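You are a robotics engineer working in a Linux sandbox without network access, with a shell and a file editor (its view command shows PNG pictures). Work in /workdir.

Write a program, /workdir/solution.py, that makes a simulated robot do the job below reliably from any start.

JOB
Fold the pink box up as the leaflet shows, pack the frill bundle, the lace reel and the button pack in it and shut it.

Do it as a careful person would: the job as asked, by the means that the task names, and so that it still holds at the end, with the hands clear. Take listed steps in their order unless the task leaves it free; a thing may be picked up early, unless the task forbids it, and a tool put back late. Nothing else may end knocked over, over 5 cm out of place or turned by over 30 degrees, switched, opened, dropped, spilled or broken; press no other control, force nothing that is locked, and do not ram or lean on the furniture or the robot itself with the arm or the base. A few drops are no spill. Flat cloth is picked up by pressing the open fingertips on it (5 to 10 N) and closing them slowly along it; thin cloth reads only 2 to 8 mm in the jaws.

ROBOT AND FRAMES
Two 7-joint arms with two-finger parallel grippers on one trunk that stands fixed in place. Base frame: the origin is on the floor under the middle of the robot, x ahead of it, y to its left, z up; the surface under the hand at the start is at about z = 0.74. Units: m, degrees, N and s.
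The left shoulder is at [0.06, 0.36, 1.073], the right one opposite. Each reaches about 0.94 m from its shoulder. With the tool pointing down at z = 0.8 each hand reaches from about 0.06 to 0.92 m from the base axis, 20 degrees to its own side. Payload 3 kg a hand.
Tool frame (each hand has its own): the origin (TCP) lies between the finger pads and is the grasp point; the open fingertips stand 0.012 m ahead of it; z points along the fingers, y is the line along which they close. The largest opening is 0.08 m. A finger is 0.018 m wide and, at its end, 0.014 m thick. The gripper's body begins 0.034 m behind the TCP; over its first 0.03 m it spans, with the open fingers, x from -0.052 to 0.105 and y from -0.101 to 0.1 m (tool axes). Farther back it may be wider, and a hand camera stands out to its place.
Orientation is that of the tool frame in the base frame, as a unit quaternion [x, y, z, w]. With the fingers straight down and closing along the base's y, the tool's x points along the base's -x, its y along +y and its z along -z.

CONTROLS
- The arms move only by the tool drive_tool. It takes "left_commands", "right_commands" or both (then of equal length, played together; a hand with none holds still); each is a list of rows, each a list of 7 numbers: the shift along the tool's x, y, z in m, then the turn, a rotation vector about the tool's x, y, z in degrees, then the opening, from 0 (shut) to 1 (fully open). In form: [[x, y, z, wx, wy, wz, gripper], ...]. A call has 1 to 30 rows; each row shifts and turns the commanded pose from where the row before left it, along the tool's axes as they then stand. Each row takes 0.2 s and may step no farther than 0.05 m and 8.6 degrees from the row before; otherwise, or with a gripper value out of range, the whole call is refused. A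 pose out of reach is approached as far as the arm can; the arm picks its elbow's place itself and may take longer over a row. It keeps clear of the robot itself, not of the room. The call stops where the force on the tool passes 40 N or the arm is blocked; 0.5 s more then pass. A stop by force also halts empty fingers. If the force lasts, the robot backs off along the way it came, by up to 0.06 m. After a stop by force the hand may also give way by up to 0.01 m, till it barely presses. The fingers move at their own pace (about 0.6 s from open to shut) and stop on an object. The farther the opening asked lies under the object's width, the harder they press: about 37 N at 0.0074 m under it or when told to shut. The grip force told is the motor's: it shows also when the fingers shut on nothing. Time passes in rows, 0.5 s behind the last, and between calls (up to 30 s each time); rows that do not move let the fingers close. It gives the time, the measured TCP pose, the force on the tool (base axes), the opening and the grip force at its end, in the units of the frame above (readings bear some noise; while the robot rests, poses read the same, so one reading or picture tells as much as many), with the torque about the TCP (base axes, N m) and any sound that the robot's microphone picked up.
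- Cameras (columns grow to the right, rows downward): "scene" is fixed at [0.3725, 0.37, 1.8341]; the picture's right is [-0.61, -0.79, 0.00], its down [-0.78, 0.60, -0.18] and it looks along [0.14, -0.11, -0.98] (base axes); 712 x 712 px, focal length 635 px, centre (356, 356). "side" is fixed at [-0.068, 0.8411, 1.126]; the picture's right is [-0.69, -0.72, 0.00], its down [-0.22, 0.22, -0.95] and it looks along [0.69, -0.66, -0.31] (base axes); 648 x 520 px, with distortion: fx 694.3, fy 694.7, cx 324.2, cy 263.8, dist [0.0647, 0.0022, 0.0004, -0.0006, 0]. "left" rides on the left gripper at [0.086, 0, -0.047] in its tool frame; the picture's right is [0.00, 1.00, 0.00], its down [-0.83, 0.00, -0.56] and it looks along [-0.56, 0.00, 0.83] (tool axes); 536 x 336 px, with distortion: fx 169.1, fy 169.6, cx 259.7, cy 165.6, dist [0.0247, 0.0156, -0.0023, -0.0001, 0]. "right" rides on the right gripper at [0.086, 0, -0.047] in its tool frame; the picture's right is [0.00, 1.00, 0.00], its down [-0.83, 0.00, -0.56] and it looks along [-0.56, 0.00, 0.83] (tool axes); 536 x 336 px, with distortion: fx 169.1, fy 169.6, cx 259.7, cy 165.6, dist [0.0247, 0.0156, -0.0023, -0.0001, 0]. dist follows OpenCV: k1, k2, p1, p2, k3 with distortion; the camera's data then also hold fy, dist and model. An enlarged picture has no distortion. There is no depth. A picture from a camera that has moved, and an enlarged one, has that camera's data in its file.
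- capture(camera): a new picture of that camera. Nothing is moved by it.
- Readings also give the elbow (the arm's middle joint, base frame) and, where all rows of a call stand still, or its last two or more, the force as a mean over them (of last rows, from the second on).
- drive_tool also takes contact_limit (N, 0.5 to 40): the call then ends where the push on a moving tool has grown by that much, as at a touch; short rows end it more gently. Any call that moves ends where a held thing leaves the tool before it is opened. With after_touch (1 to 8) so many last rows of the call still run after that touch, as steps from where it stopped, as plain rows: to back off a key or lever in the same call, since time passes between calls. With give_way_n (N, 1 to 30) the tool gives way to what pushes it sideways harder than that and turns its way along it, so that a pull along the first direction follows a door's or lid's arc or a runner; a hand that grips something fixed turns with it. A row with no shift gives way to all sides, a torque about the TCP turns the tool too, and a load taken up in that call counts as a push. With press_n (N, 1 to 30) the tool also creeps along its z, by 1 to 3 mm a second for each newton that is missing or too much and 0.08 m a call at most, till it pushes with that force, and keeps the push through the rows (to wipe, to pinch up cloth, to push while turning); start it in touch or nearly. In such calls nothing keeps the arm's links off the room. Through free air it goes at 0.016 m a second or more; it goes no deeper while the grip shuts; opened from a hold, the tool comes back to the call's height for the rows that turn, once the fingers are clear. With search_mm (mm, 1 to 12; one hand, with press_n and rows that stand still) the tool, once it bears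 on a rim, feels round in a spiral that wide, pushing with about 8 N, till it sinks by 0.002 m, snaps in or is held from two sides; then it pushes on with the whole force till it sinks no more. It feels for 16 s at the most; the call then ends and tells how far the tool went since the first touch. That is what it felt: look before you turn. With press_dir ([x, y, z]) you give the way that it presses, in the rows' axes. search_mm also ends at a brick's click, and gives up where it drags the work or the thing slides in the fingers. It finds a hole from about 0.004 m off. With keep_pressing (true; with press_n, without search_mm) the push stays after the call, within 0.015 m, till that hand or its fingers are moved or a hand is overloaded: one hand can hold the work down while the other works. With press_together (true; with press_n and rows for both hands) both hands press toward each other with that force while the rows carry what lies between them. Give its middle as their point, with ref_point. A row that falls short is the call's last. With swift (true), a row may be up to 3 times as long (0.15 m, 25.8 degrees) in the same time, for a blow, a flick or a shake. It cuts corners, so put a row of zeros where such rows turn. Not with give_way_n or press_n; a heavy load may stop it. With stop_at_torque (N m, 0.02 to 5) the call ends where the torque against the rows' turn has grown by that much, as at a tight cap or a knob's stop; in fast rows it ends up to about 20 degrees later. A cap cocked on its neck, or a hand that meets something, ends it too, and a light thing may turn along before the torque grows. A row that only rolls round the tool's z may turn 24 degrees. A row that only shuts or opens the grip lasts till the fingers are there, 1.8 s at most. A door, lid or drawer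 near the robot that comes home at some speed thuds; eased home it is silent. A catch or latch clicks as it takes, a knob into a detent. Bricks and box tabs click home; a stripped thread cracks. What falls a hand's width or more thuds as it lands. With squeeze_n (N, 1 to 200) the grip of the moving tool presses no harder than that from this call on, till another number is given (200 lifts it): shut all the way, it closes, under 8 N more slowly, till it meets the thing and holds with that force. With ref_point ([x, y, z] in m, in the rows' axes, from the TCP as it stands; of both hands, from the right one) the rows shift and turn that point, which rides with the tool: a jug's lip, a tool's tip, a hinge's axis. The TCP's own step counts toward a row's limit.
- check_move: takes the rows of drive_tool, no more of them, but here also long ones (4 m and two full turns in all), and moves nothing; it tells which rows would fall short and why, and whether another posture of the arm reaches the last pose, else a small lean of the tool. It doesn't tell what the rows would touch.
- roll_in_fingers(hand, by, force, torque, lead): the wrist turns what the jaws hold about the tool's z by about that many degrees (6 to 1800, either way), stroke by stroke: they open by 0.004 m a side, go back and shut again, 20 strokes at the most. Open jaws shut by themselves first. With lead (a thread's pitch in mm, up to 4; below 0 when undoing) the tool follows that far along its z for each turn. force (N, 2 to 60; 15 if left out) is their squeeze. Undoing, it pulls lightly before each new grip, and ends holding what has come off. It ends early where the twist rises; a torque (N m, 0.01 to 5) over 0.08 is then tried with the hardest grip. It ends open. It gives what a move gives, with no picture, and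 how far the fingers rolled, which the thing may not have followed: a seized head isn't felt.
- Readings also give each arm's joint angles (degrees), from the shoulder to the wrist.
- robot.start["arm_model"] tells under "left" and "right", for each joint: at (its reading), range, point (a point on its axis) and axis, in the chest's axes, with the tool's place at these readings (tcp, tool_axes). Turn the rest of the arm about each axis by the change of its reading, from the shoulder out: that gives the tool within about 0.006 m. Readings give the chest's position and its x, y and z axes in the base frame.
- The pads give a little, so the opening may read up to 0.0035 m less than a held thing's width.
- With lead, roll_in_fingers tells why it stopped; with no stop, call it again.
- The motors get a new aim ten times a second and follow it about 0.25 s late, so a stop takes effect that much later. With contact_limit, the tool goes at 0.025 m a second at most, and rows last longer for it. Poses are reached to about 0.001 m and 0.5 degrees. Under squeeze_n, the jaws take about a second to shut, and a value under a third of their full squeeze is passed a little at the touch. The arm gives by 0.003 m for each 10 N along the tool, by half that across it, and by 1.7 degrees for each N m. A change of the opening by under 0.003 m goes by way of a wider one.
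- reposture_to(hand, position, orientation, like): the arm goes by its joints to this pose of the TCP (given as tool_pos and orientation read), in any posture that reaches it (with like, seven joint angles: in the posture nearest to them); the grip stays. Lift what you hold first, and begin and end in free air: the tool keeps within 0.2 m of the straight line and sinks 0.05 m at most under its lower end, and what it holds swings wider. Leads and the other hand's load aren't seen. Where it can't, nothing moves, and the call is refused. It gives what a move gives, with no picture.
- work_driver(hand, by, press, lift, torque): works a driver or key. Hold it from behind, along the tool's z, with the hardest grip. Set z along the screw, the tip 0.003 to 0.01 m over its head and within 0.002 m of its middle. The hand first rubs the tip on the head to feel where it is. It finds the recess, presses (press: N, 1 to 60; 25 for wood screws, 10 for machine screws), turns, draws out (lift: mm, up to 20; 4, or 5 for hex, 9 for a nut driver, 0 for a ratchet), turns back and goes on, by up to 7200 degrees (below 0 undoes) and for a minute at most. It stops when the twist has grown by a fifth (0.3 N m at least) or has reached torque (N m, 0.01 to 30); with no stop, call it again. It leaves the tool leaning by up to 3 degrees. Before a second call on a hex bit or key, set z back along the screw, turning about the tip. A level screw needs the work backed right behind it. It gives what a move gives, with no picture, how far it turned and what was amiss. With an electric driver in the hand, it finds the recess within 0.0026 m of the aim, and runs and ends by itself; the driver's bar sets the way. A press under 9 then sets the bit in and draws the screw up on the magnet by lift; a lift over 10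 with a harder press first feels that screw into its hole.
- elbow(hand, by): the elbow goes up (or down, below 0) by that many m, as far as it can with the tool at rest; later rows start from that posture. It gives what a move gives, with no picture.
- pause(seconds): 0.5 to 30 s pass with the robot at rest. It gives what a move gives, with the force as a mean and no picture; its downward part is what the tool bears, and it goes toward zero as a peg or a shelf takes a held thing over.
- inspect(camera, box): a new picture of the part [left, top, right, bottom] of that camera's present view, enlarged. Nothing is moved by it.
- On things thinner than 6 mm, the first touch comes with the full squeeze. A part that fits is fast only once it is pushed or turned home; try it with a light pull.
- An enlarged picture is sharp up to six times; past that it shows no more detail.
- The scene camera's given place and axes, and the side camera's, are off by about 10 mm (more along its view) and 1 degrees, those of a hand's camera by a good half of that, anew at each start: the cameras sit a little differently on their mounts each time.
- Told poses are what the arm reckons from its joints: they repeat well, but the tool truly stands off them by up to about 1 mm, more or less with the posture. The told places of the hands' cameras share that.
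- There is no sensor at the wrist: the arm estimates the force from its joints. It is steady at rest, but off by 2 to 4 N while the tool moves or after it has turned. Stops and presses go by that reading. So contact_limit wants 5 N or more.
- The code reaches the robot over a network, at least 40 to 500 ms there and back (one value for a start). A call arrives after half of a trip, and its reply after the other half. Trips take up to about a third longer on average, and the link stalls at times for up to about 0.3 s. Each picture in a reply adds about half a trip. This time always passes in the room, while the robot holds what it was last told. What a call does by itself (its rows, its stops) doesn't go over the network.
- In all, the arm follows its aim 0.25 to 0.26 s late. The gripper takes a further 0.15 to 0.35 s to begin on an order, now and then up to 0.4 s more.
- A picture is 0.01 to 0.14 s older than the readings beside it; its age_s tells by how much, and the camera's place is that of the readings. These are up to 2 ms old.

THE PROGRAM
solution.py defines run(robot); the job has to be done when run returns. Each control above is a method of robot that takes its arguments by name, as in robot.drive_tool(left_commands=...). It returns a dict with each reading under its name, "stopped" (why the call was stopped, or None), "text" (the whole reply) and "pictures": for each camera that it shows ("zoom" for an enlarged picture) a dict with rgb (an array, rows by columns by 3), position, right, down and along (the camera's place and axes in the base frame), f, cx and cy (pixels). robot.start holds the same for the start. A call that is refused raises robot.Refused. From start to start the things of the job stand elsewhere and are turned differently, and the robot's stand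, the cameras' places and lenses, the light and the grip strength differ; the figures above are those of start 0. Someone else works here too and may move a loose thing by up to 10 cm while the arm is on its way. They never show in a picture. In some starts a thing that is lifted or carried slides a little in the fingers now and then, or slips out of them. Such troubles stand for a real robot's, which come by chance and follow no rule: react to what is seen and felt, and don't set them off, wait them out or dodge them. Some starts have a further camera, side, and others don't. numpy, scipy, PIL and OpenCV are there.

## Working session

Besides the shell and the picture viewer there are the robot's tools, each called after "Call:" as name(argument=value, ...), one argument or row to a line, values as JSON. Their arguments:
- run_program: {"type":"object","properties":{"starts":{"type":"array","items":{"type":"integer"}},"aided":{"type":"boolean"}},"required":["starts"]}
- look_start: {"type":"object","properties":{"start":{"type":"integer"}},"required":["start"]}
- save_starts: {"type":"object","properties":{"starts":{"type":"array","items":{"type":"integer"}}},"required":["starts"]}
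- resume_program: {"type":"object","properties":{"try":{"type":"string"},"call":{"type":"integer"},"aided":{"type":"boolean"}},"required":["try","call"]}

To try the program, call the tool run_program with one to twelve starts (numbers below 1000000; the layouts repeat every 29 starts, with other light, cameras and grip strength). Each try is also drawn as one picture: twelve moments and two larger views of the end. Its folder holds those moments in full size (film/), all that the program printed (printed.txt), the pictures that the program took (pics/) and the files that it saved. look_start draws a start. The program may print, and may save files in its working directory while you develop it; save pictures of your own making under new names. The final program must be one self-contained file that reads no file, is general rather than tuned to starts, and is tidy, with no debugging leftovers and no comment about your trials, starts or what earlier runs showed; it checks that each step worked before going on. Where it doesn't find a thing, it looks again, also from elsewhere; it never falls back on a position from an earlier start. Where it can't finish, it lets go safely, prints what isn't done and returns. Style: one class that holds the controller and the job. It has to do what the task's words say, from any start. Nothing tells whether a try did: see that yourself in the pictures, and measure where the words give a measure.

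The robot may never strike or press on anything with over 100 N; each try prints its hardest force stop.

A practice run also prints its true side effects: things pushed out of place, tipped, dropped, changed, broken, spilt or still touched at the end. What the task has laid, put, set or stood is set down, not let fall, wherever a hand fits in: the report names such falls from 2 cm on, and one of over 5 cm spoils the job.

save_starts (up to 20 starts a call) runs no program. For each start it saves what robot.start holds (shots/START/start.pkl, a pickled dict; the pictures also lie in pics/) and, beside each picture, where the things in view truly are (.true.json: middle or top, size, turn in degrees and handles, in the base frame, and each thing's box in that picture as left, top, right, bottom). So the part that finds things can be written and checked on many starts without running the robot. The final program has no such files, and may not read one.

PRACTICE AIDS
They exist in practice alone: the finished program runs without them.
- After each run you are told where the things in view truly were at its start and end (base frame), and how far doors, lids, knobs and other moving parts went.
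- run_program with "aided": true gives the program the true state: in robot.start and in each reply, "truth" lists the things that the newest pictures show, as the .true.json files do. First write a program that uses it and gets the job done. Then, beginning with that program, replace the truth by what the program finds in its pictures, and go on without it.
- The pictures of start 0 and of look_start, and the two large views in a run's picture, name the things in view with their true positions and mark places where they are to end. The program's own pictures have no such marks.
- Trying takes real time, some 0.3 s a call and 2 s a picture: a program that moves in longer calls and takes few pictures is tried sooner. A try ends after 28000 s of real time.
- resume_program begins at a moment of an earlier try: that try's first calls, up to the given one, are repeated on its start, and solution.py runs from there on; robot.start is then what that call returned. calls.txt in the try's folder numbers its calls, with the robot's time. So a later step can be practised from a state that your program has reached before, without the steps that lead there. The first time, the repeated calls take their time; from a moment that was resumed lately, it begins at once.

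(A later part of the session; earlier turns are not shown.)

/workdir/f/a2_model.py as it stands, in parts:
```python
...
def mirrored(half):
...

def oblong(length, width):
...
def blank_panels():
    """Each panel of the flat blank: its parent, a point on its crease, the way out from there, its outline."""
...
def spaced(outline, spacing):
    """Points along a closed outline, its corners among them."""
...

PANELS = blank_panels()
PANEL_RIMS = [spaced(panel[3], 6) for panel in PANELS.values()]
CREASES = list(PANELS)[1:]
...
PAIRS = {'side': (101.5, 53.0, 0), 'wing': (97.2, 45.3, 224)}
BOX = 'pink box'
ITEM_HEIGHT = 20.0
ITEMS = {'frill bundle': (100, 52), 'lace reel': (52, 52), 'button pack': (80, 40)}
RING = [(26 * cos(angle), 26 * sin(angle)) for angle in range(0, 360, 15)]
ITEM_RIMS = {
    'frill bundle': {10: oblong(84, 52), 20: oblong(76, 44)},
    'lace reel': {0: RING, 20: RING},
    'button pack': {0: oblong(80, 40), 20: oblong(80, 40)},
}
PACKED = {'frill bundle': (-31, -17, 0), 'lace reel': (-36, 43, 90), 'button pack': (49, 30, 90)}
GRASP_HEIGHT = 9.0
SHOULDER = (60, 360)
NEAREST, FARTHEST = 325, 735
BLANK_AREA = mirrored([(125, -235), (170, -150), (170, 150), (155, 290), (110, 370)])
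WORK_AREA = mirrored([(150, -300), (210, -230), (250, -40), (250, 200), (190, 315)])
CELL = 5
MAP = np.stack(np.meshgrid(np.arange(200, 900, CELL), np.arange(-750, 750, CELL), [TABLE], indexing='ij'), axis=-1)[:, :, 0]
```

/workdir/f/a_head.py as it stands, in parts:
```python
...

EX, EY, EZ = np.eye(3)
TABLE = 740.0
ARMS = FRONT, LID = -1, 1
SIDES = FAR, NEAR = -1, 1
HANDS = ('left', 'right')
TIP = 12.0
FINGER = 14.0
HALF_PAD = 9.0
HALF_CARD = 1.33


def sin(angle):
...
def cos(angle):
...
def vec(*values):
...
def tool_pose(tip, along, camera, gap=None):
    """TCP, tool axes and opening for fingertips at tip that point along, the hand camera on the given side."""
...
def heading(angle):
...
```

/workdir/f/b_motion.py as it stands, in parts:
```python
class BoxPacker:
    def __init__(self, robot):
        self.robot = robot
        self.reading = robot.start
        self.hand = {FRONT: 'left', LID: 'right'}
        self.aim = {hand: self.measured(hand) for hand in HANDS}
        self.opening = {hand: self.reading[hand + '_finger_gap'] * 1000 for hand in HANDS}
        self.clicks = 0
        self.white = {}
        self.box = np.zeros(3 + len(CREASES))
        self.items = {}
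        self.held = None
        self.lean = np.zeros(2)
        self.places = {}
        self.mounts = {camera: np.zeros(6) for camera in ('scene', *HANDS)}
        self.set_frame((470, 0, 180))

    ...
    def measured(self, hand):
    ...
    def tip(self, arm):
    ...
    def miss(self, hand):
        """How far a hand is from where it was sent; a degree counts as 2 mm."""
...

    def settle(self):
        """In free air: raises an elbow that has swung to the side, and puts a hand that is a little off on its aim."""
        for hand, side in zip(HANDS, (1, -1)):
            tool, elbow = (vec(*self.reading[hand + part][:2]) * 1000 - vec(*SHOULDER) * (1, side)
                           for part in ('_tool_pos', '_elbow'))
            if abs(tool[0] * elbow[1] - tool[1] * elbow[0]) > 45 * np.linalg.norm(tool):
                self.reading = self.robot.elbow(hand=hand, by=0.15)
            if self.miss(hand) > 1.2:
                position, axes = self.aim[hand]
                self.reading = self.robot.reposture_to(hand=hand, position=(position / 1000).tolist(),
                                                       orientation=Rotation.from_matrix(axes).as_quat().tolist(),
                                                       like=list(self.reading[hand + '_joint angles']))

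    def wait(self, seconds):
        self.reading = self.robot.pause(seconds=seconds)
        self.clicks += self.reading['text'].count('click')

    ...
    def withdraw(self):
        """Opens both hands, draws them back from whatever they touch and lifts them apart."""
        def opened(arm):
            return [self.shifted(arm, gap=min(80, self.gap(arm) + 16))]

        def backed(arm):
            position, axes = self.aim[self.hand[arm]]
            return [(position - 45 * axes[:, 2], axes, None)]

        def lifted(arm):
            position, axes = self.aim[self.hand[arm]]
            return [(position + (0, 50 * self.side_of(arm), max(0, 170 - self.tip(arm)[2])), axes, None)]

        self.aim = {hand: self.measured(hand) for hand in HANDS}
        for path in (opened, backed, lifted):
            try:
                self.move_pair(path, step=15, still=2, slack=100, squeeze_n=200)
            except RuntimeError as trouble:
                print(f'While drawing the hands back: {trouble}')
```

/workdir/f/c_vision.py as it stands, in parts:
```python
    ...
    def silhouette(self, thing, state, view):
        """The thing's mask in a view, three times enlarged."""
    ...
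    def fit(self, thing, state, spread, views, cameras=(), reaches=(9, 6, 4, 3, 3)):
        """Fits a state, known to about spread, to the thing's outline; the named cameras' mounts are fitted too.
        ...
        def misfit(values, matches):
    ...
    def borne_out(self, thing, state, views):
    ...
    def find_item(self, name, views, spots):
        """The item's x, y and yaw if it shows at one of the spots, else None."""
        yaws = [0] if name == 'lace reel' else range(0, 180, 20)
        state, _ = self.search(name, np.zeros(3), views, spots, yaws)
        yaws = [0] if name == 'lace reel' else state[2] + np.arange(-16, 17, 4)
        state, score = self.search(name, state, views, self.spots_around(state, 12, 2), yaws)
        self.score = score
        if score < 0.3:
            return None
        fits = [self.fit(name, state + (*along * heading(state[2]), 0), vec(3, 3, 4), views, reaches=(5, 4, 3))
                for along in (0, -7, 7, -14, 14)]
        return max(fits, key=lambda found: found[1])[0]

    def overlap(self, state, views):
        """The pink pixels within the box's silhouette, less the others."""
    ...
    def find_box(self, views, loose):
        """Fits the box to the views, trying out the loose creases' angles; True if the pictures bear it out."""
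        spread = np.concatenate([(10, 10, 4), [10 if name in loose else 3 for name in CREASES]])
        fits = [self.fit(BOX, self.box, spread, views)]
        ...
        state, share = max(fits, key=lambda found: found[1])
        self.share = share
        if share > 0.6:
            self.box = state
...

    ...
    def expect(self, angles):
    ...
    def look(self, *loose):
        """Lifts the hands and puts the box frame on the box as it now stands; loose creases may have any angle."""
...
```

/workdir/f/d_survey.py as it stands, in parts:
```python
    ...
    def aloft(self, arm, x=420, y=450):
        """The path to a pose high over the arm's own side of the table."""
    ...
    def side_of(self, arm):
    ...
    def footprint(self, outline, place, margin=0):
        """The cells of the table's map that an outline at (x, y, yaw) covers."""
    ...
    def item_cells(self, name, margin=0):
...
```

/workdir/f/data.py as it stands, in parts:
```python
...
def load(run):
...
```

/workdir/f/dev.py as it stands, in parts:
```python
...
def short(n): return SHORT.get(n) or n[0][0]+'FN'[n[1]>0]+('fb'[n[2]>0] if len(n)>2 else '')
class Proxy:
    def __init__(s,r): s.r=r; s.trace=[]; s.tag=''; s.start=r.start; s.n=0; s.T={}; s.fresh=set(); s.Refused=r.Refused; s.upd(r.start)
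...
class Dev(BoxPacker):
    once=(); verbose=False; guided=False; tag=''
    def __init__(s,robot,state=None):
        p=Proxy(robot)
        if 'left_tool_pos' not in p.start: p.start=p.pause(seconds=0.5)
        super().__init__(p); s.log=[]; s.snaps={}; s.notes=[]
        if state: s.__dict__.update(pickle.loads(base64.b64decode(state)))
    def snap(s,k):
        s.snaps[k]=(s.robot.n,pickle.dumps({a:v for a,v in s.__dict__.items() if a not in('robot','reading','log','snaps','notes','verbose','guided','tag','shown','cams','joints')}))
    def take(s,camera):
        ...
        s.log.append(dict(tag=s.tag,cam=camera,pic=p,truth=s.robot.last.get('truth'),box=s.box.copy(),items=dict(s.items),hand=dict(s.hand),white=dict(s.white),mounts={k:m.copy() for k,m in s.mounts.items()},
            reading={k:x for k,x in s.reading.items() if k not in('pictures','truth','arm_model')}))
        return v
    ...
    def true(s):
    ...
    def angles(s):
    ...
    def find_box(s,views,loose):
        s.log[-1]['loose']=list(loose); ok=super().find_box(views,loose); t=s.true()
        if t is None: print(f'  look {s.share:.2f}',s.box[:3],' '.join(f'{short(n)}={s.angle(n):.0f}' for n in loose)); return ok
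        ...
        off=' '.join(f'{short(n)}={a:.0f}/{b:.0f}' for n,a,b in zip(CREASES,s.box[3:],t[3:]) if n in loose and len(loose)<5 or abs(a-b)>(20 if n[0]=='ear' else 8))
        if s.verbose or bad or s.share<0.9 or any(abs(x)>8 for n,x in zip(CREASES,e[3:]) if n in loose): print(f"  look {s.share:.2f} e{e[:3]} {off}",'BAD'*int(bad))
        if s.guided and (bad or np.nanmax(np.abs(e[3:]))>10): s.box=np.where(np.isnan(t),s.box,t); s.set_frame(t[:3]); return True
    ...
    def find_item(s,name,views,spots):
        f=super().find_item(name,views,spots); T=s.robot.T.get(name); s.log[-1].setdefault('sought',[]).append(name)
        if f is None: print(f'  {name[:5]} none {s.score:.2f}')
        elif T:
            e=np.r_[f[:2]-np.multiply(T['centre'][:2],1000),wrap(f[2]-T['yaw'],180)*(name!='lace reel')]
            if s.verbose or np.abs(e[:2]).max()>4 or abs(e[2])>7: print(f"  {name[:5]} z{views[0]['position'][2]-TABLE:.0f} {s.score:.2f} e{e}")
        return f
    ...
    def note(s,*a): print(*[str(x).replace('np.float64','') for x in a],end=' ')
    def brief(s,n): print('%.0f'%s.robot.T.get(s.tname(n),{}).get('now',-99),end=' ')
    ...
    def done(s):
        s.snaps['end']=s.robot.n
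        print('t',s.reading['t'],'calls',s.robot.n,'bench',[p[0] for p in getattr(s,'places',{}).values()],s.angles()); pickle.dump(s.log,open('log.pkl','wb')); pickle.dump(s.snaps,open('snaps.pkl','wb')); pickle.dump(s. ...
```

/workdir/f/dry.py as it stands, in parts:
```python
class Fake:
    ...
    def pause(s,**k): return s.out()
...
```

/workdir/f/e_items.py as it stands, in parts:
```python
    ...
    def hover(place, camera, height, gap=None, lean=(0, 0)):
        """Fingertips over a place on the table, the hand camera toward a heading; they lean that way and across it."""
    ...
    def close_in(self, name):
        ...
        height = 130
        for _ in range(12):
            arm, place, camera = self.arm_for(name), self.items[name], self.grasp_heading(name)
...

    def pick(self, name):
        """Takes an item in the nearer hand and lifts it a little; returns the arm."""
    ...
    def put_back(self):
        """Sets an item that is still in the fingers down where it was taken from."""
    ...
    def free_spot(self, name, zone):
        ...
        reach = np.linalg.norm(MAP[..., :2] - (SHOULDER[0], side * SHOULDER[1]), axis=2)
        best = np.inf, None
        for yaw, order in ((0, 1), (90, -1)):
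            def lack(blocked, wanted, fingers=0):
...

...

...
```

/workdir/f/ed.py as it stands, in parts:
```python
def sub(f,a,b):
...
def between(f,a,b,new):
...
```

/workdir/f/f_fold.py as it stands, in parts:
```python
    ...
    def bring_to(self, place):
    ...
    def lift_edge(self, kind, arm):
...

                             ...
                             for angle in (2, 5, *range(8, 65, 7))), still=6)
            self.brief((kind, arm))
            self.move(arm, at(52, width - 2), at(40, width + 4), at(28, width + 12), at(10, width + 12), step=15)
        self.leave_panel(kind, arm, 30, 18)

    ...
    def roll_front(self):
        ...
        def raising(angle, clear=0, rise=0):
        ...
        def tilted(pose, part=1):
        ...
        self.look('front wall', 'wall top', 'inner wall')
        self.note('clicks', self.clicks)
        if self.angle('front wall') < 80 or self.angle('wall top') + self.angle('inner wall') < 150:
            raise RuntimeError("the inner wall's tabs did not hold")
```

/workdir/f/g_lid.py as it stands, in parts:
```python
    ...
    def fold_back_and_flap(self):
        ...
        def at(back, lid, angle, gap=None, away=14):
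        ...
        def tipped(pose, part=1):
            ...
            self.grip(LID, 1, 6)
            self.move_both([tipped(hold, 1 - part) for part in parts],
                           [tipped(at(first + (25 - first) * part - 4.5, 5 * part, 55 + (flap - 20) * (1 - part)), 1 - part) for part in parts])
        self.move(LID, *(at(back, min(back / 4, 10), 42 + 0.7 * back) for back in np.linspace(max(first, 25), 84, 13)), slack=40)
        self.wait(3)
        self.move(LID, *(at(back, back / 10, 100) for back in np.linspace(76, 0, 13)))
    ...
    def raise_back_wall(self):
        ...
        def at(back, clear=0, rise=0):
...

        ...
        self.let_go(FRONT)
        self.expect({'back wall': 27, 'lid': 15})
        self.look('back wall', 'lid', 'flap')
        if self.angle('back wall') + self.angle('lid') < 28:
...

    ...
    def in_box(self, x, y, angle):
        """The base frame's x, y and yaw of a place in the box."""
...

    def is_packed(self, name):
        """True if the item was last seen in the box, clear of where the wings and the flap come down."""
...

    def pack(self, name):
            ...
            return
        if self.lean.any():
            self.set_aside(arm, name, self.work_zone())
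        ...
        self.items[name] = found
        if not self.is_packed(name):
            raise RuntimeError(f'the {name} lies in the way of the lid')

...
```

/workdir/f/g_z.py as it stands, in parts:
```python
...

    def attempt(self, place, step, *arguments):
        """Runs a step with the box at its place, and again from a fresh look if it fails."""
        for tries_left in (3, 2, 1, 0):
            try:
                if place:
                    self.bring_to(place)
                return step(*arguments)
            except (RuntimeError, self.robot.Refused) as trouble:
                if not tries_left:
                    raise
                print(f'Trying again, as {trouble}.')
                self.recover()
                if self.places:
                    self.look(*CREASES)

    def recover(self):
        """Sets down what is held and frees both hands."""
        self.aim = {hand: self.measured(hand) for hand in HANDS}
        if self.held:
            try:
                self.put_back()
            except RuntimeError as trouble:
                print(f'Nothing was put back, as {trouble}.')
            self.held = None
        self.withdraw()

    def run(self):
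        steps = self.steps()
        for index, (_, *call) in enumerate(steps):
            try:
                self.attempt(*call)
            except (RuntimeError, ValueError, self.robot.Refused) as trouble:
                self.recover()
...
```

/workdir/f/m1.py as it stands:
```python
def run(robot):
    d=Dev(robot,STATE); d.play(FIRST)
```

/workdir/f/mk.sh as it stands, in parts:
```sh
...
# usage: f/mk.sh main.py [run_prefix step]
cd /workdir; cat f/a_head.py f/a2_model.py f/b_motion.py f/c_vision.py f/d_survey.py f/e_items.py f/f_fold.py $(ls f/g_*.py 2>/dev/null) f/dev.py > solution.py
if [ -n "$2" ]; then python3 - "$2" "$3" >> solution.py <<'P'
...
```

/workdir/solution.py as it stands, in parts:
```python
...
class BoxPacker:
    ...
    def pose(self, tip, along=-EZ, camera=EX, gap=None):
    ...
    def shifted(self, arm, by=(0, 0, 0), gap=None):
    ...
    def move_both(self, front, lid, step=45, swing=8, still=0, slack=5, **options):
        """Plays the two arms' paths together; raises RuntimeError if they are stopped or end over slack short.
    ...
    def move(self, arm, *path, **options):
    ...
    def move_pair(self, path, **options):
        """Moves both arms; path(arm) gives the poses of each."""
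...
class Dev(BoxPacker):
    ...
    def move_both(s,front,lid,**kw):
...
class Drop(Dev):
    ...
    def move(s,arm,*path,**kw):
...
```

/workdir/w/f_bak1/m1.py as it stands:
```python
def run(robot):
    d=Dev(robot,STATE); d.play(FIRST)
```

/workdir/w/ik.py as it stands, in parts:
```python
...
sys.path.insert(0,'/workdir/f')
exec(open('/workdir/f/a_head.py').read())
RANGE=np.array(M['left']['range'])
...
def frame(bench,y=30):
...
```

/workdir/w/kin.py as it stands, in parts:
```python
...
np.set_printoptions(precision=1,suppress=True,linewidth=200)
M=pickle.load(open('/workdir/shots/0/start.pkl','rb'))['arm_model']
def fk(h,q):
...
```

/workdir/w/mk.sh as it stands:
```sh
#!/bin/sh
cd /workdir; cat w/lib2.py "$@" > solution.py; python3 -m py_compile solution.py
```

View /workdir/runs/106_start68/film.png

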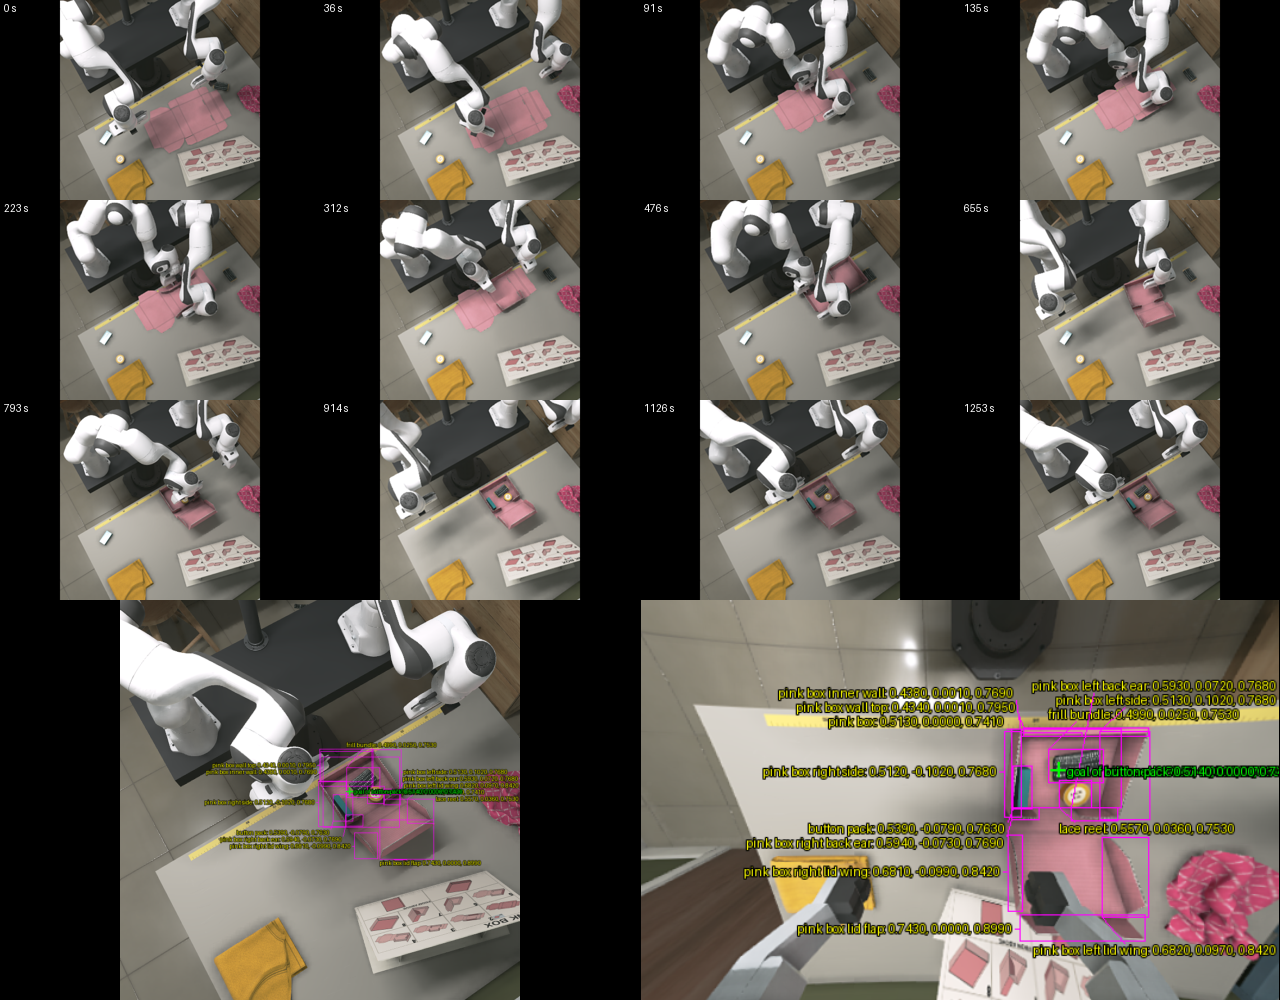

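```bash
cd /workdir/f; cp -r /workdir/f /workdir/w/f_bak2; cat > e.py <<'P'
from ed import *
# debug hooks out of the sources
sub('f_fold.py',"            self.brief((kind, arm))\n","")
sub('f_fold.py',"        self.note('clicks', self.clicks)\n","")
sub('c_vision.py',"        self.score = score\n","")
sub('c_vision.py',"        self.share = share\n","")
sub('dev.py',"ok=super().find_box(views,loose); t=s.true()","ok=super().find_box(views,loose); t=s.true(); s.share=s.borne_out(BOX,s.box,views)")
sub('dev.py',"once=(); verbose=False;","score=0; once=(); verbose=False;")
sub('dev.py',"if s.verbose or bad or s.share<0.9 or any(abs(x)>8 for n,x in zip(CREASES,e[3:]) if n in loose):","if s.verbose or bad or s.share<0.85 or any(abs(x)>15 for n,x in zip(CREASES,e[3:]) if n in loose):")
sub('dev.py',"if f is None: print(f'  {name[:5]} none {s.score:.2f}')","if f is None: print(f' {name[:1]}?',end='')")
sub('dev.py',"if s.verbose or np.abs(e[:2]).max()>4 or abs(e[2])>7: print(f\"  {name[:5]} z{views[0]['position'][2]-TABLE:.0f} {s.score:.2f} e{e}\")",
 "if s.verbose or views[0]['position'][2]<TABLE+150 and (np.abs(e[:2]).max()>5 or abs(e[2])>7): print(f\"  {name[:5]} z{views[0]['position'][2]-TABLE:.0f} e{e}\")")
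sub('dev.py',"'bench',[p[0] for p in getattr(s,'places',{}).values()],s.angles())","s.angles()[-22:])")
# posture
between('b_motion.py',"    def settle(self):","    def wait(self",'''    def reposture(self, hand, position, axes, like):
        """Takes a hand to a pose by the arm's joints, in the posture nearest to the given joint angles."""
        self.reading = self.robot.reposture_to(hand=hand, position=(position / 1000).tolist(), like=list(like),
                                               orientation=Rotation.from_matrix(axes).as_quat().tolist())
        self.aim[hand] = self.measured(hand) if self.reading['stopped'] else (position, axes)

    def settle(self):
        """In free air: raises an elbow that has swung to the side, and puts a hand that is a little off on its aim."""
        for hand, side in zip(HANDS, (1, -1)):
            tool, elbow = (vec(*self.reading[hand + part][:2]) * 1000 - vec(*SHOULDER) * (1, side)
                           for part in ('_tool_pos', '_elbow'))
            if abs(tool[0] * elbow[1] - tool[1] * elbow[0]) > 45 * np.linalg.norm(tool):
                self.reading = self.robot.elbow(hand=hand, by=0.15)
            if self.miss(hand) > 1.2:
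                self.reposture(hand, *self.aim[hand], self.reading[hand + '_joint angles'])

    def unwind(self):
        """Takes a lifted arm that has a joint near its end back to the posture in which it began."""
        for arm, hand in self.hand.items():
            joints = self.robot.start['arm_model'][hand]
            room = np.abs(vec(*joints['range']) - vec(*self.reading[hand + '_joint angles'])[:, None]).min()
            if room < 5 and self.tip(arm)[2] > 140:
                self.reposture(hand, *self.aloft(arm)[-1][:2], joints['at'])

''')
# packing
between('g_lid.py',"    def is_packed(self, name):","        if self.lean.any():",'''    def inside(self):
        """The map's cells within the box, clear of where the wings and the flap come down."""
        return self.footprint([self.in_box(x, y, 0)[:2] for x, y in mirrored([(97, -68), (97, 82)])], np.zeros(3))

    def pack(self, name):
        """Carries an item low to the box's side, finds the box once more, and sets the item down in it.

        An item that has slipped into the box is taken up again, or left there if the fingers cannot get at it.
        """
        try:
            arm = self.pick(name)
        except RuntimeError:
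            if self.held or self.inside()[self.item_cells(name)].mean() < 0.6:
                raise
            self.withdraw()
            self.look()
            return
''')
sub('g_lid.py',"if not self.is_packed(name):\n            raise RuntimeError(f'the {name} lies in the way","if not self.inside()[self.item_cells(name)].all():\n            raise RuntimeError(f'the {name} lies in the way")
sub('g_lid.py',"""        self.expect({'back wall': 27, 'lid': 15})
        self.look('back wall', 'lid', 'flap')""","""        self.expect({'back wall': 36, 'lid': 8, 'flap': 62})
        self.look('back wall', 'lid')""")
sub('e_items.py',"for _ in range(12):","for _ in range(10):")
between('g_z.py',"    def attempt(self","    def run(self):",'''    def attempt(self, place, step, *arguments):
        """Runs a step with the box at its place, and again from a fresh look if it fails."""
        for number in range(1, TRIES + 1):
            try:
                if number > 1:
                    self.recover()
                    self.unwind()
                    if self.places:
                        self.look(*CREASES)
                if place:
                    self.bring_to(place)
                return step(*arguments)
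            except self.troubles as trouble:
                if number == TRIES:
                    raise
                print(f'Trying again, as {trouble}.')

    def recover(self):
        """Sets down what is held and frees both hands."""
        self.aim = {hand: self.measured(hand) for hand in HANDS}
        if self.held:
            try:
                self.put_back()
            except self.troubles as trouble:
                print(f'Nothing was put back, as {trouble}.')
            self.held = None
        self.withdraw()

''')
sub('g_z.py',"except (RuntimeError, ValueError, self.robot.Refused) as trouble:","except self.troubles as trouble:")
sub('b_motion.py',"            except RuntimeError as trouble:\n                print(f'While","            except self.troubles as trouble:\n                print(f'While")
sub('b_motion.py',"        self.reading = robot.start\n","        self.troubles = RuntimeError, ValueError, robot.Refused\n        self.reading = robot.start\n")
sub('a_head.py',"HALF_CARD = 1.33\n","HALF_CARD = 1.33\nTRIES = 5\n")
sub('dev.py',"if a not in('robot',","if a not in('robot','troubles',")
sub('dev.py',"        if 'left_tool_pos' not in p.start: p.start=p.pause(seconds=0.5)\n","        if 'left_tool_pos' not in p.start: p.start=p.pause(seconds=0.5)\n        if 'arm_model' not in p.start: p.start=dict(p.start,arm_model=ARM_MODEL)\n")
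import pickle
M=pickle.load(open('/workdir/shots/0/start.pkl','rb'))['arm_model']
sub('dev.py',"class Proxy:","ARM_MODEL=%r\nclass Proxy:"%{h:{k:M[h][k] for k in('at','range')} for h in M if h in('left','right')})
P
python3 e.py; cat > fin.sh <<'P'
#!/bin/sh
cd /workdir; cat f/a_head.py f/a2_model.py > solution.py; echo >> solution.py
cat f/b_motion.py f/c_vision.py f/d_survey.py f/e_items.py f/f_fold.py f/g_lid.py f/g_z.py >> solution.py
printf '\n\ndef run(robot):\n    BoxPacker(robot).run()\n' >> solution.py
python3 -m py_compile solution.py; python3 f/names.py
P
chmod +x fin.sh; ./fin.sh; cd ..; wc solution.py; awk 'length>125{print FNR": "length}' solution.py; grep -n "^class\|^def run" -B3 solution.py | head -20; cat f/names.py; python3 -m pyflakes solution.py 2>&1 | head
```

```text
 1322  8382 70882 solution.py
98: 131
663: 128
931: 129
948: 126
1004: 126
1114: 144
1115: 129
1226: 130
139-MAP = np.stack(np.meshgrid(np.arange(200, 900, CELL), np.arange(-750, 750, CELL), [TABLE], indexing='ij'), axis=-1)[:, :, 0]
140-
141-
142:class BoxPacker:
--
1318-        print('The box is folded, packed and shut.')
1319-
1320-
1321:def run(robot):
# crude check for undefined names and attributes
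import ast,builtins,sys
src=open('/workdir/solution.py').read(); t=ast.parse(src)
defs=set(dir(builtins)); attrs=set()
for n in ast.walk(t):
    if isinstance(n,(ast.FunctionDef,ast.ClassDef)): defs.add(n.name); attrs.add(n.name)
    elif isinstance(n,ast.Name) and isinstance(n.ctx,ast.Store): defs.add(n.id)
    elif isinstance(n,ast.arg): defs.add(n.arg)
    elif isinstance(n,ast.alias): defs.add((n.asname or n.name).split('.')[0])
    elif isinstance(n,ast.ExceptHandler) and n.name: defs.add(n.name)
    elif isinstance(n,ast.Attribute) and isinstance(n.ctx,ast.Store): attrs.add(n.attr)
for n in ast.walk(t):
    if isinstance(n,ast.Name) and n.id not in defs: print('undefined',n.id,n.lineno)
    if isinstance(n,ast.Attribute) and isinstance(n.value,ast.Name) and n.value.id=='self' and n.attr not in attrs: print('no attr',n.attr,n.lineno)
python3.13: No module named pyflakes
```

```bash
cd /workdir; awk 'length>122{print FNR": "$0}' solution.py
```

```text
98:     wing = [(97.2, 141), (106.7, 142.7), (113.7, 147.5), (125, 158.7), (133.7, 172.5), (142.5, 189.7), (142.5, 262.5), (97.2, 281)]
139: MAP = np.stack(np.meshgrid(np.arange(200, 900, CELL), np.arange(-750, 750, CELL), [TABLE], indexing='ij'), axis=-1)[:, :, 0]
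484:         covered = ndimage.map_coordinates(self.silhouette(thing, state, view), (across * 3 + 1).T[::-1], order=0, cval=1).T
521:                 slopes = np.column_stack([misfit(values + step, matches) - errors for step in np.diag(spread / 100)]) * 100
604:             trials = [np.where(np.arange(len(state)) == index, angle, state) for angle in (state[index], *range(0, 111, 10))]
663:             self.move_pair(lambda arm: [self.hover((np.clip(middle[0], 470, 600) - back, middle[1] + apart * self.side_of(arm)),
736:             bare |= ndimage.binary_opening(sharp & even & (np.ptp(colour, axis=0) < 0.16) & (green > -0.6), np.ones((5, 5)))
755:         return tool_pose(vec(place[0], place[1], TABLE + height), vec(*np.radians(level), -1), vec(*heading(camera), 0), gap)
856:             cost = (np.linalg.norm(MAP[..., :2] - self.items[name][:2], axis=2) + 20 * lack(zone, 20) + 300 * lack(zone, 5)
931:         """FRONT at the far or LID at the near one of a pair of panels, the fingers' leading corner (out, up) from its crease."""
948:         self.move_pair(lambda each: [self.shifted(each, (each * 6, 0, 12)), self.shifted(each, (each * 15, 0, 100))], step=20)
1004:         return self.pose(vec(side * 101.5, y, HALF_CARD) + radius * up, -up * cos(lean) - arm * EY * sin(lean), arm * EY, gap)
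1065:         self.move_both([tilted(raising(42 * part), 1 - part) for part in parts], [tilted(hold, 1 - part) for part in parts])
1114:                            [tipped(at(first + (25 - first) * part - 4.5, 5 * part, 55 + (flap - 20) * (1 - part)), 1 - part) for part in parts])
1115:         self.move(LID, *(at(back, min(back / 4, 10), 42 + 0.7 * back) for back in np.linspace(max(first, 25), 84, 13)), slack=40)
1226:         """One hand walks back on the lid and steers it by its rear corner; the other guides the flap in behind the front wall."""
```

```bash
cd /workdir/f; cat > e.py <<'P'
from ed import *
sub('a2_model.py',"(133.7, 172.5), (142.5, 189.7), (142.5, 262.5), (97.2, 281)]","(133.7, 172.5),\n            (142.5, 189.7), (142.5, 262.5), (97.2, 281)]")
between('a2_model.py',"PANELS = blank_panels()",None,'''BOX = 'pink box'
PANELS = blank_panels()
PANEL_RIMS = [spaced(panel[3], 6) for panel in PANELS.values()]
CREASES = list(PANELS)[1:]
CREASE_AXES = np.cross([(*PANELS[name][2], 0) for name in CREASES], EZ)
# Panels that come in pairs: X of the crease, width, and Y of the place where the fingers work on them.
PAIRS = {'side': (101.5, 53.0, 0), 'wing': (97.2, 45.3, 224)}
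# The table that the blank needs while it is slid and while it is folded.
BLANK_AREA = mirrored([(125, -235), (170, -150), (170, 150), (155, 290), (110, 370)])
WORK_AREA = mirrored([(150, -300), (210, -230), (250, -40), (250, 200), (190, 315)])

# The items' length and width, their outlines at two heights, and their X, Y and yaw in the box.
ITEMS = {'frill bundle': (100, 52), 'lace reel': (52, 52), 'button pack': (80, 40)}
RING = [(26 * cos(angle), 26 * sin(angle)) for angle in range(0, 360, 15)]
ITEM_RIMS = {
    'frill bundle': {10: oblong(84, 52), 20: oblong(76, 44)},
    'lace reel': {0: RING, 20: RING},
    'button pack': {0: oblong(80, 40), 20: oblong(80, 40)},
}
PACKED = {'frill bundle': (-31, -17, 0), 'lace reel': (-36, 43, 90), 'button pack': (49, 30, 90)}
ITEM_HEIGHT = 20.0
GRASP_HEIGHT = 9.0

# The left shoulder, and the distances from it between which the fingers can grasp straight down.
SHOULDER = (60, 360)
NEAREST, FARTHEST = 325, 735

# How far a camera may sit off its told mount, and a flat blank off its rough fit.
MOUNT_SPREAD = vec(6, 6, 6, 0.6, 0.6, 0.6)
FLAT_SPREAD = vec(30, 30, 10, *[0.01] * len(CREASES))

# The table as a grid of cells, in the base frame.
CELL = 5
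MAP = np.stack(np.meshgrid(range(200, 900, CELL), range(-750, 750, CELL), [TABLE], indexing='ij'), axis=-1)[:, :, 0]
''')
between('a_head.py',"EX, EY, EZ = np.eye(3)","\n\ndef sin",'''EX, EY, EZ = np.eye(3)
ARMS = FRONT, LID = -1, 1
SIDES = FAR, NEAR = -1, 1
HANDS = ('left', 'right')
TABLE = 740.0       # height of the table's top
TIP = 12.0          # from the TCP to the fingertips
FINGER = 14.0       # a fingertip's thickness
HALF_PAD = 9.0      # half a fingertip's width
HALF_CARD = 1.33    # half the card's thickness
TRIES = 5           # for each step of the job
''')
sub('c_vision.py',"""        covered = ndimage.map_coordinates(self.silhouette(thing, state, view), (across * 3 + 1).T[::-1], order=0, cval=1).T
""","""        mask = self.silhouette(thing, state, view)
        covered = ndimage.map_coordinates(mask, (across * 3 + 1).T[::-1], order=0, cval=1).T
""")
sub('c_vision.py',"""                slopes = np.column_stack([misfit(values + step, matches) - errors for step in np.diag(spread / 100)]) * 100
""","""                nudged = [misfit(values + step, matches) for step in np.diag(spread / 100)]
                slopes = 100 * (np.column_stack(nudged) - errors[:, None])
""")
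sub('c_vision.py',"""            trials = [np.where(np.arange(len(state)) == index, angle, state) for angle in (state[index], *range(0, 111, 10))]
            gains = vec(*(self.overlap(trial, views) for trial in trials))
            gains[0] += 60
            state = trials[gains.argmax()]
""","""            angles = state[index], *range(0, 111, 10)
            guesses = [np.where(np.arange(len(state)) == index, angle, state) for angle in angles]
            gains = vec(*(self.overlap(guess, views) for guess in guesses))
            gains[0] += 60
            state = guesses[gains.argmax()]
""")
sub('d_survey.py',"""            self.move_pair(lambda arm: [self.hover((np.clip(middle[0], 470, 600) - back, middle[1] + apart * self.side_of(arm)),
""","""            x = np.clip(middle[0], 470, 600) - back
            self.move_pair(lambda arm: [self.hover((x, middle[1] + apart * self.side_of(arm)),
""")
sub('d_survey.py',"""            bare |= ndimage.binary_opening(sharp & even & (np.ptp(colour, axis=0) < 0.16) & (green > -0.6), np.ones((5, 5)))
""","""            grey = (np.ptp(colour, axis=0) < 0.16) & (green > -0.6)
            bare |= ndimage.binary_opening(sharp & even & grey, np.ones((5, 5)))
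""")
sub('e_items.py',"""        return tool_pose(vec(place[0], place[1], TABLE + height), vec(*np.radians(level), -1), vec(*heading(camera), 0), gap)
""","""        tip = vec(place[0], place[1], TABLE + height)
        return tool_pose(tip, vec(*np.radians(level), -1), vec(*heading(camera), 0), gap)
""")
sub('e_items.py',"""            cost = (np.linalg.norm(MAP[..., :2] - self.items[name][:2], axis=2) + 20 * lack(zone, 20) + 300 * lack(zone, 5)
""","""            cost = (distance + 20 * lack(zone, 20) + 300 * lack(zone, 5)
""")
sub('e_items.py',"""        best = np.inf, None
""","""        distance = np.linalg.norm(MAP[..., :2] - self.items[name][:2], axis=2)
        best = np.inf, None
""")
sub('f_fold.py',"FRONT at the far or LID at the near one of a pair of panels, the fingers' leading corner (out, up) from its crease.","FRONT at the far or LID at the near one of two panels, the fingers' corner (out, up) from its crease.")
sub('f_fold.py',"""        self.move_pair(lambda each: [self.shifted(each, (each * 6, 0, 12)), self.shifted(each, (each * 15, 0, 100))], step=20)
""","""        self.move_pair(lambda each: [self.shifted(each, (each * out, 0, up)) for out, up in ((6, 12), (15, 100))], step=20)
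""")
sub('f_fold.py',"""        return self.pose(vec(side * 101.5, y, HALF_CARD) + radius * up, -up * cos(lean) - arm * EY * sin(lean), arm * EY, gap)
""","""        tip = vec(side * 101.5, y, HALF_CARD) + radius * up
        return self.pose(tip, -up * cos(lean) - arm * EY * sin(lean), arm * EY, gap)
""")
sub('f_fold.py',"""        self.move_both([tilted(raising(42 * part), 1 - part) for part in parts], [tilted(hold, 1 - part) for part in parts])
""","""        self.move_both([tilted(raising(42 * part), 1 - part) for part in parts],
                       [tilted(hold, 1 - part) for part in parts])
""")
sub('g_lid.py',"""            self.move_both([tipped(hold, 1 - part) for part in parts],
                           [tipped(at(first + (25 - first) * part - 4.5, 5 * part, 55 + (flap - 20) * (1 - part)), 1 - part) for part in parts])
        self.move(LID, *(at(back, min(back / 4, 10), 42 + 0.7 * back) for back in np.linspace(max(first, 25), 84, 13)), slack=40)
""","""            rising = map(at, first - 4.5 + (25 - first) * parts, 5 * parts, 55 + (flap - 20) * (1 - parts))
            self.move_both([tipped(hold, 1 - part) for part in parts], list(map(tipped, rising, 1 - parts)))
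        backs = np.linspace(max(first, 25), 84, 13)
        self.move(LID, *map(at, backs, np.minimum(backs / 4, 10), 42 + 0.7 * backs), slack=40)
""")
sub('g_lid.py',"One hand walks back on the lid and steers it by its rear corner; the other guides the flap in behind the front wall.","One hand walks back on the lid and steers it by its rear corner; the other guides the flap into the box.")
P
python3 e.py; ./fin.sh; cd ..; awk 'length>123{print FNR": "length}' solution.py; grep -n -i "trial\|debug\|start [0-9]" solution.py
```

```text
(no output)
```

```bash
cd /workdir/f; ./mk.sh f/m1.py
```

```text
(no output)
```

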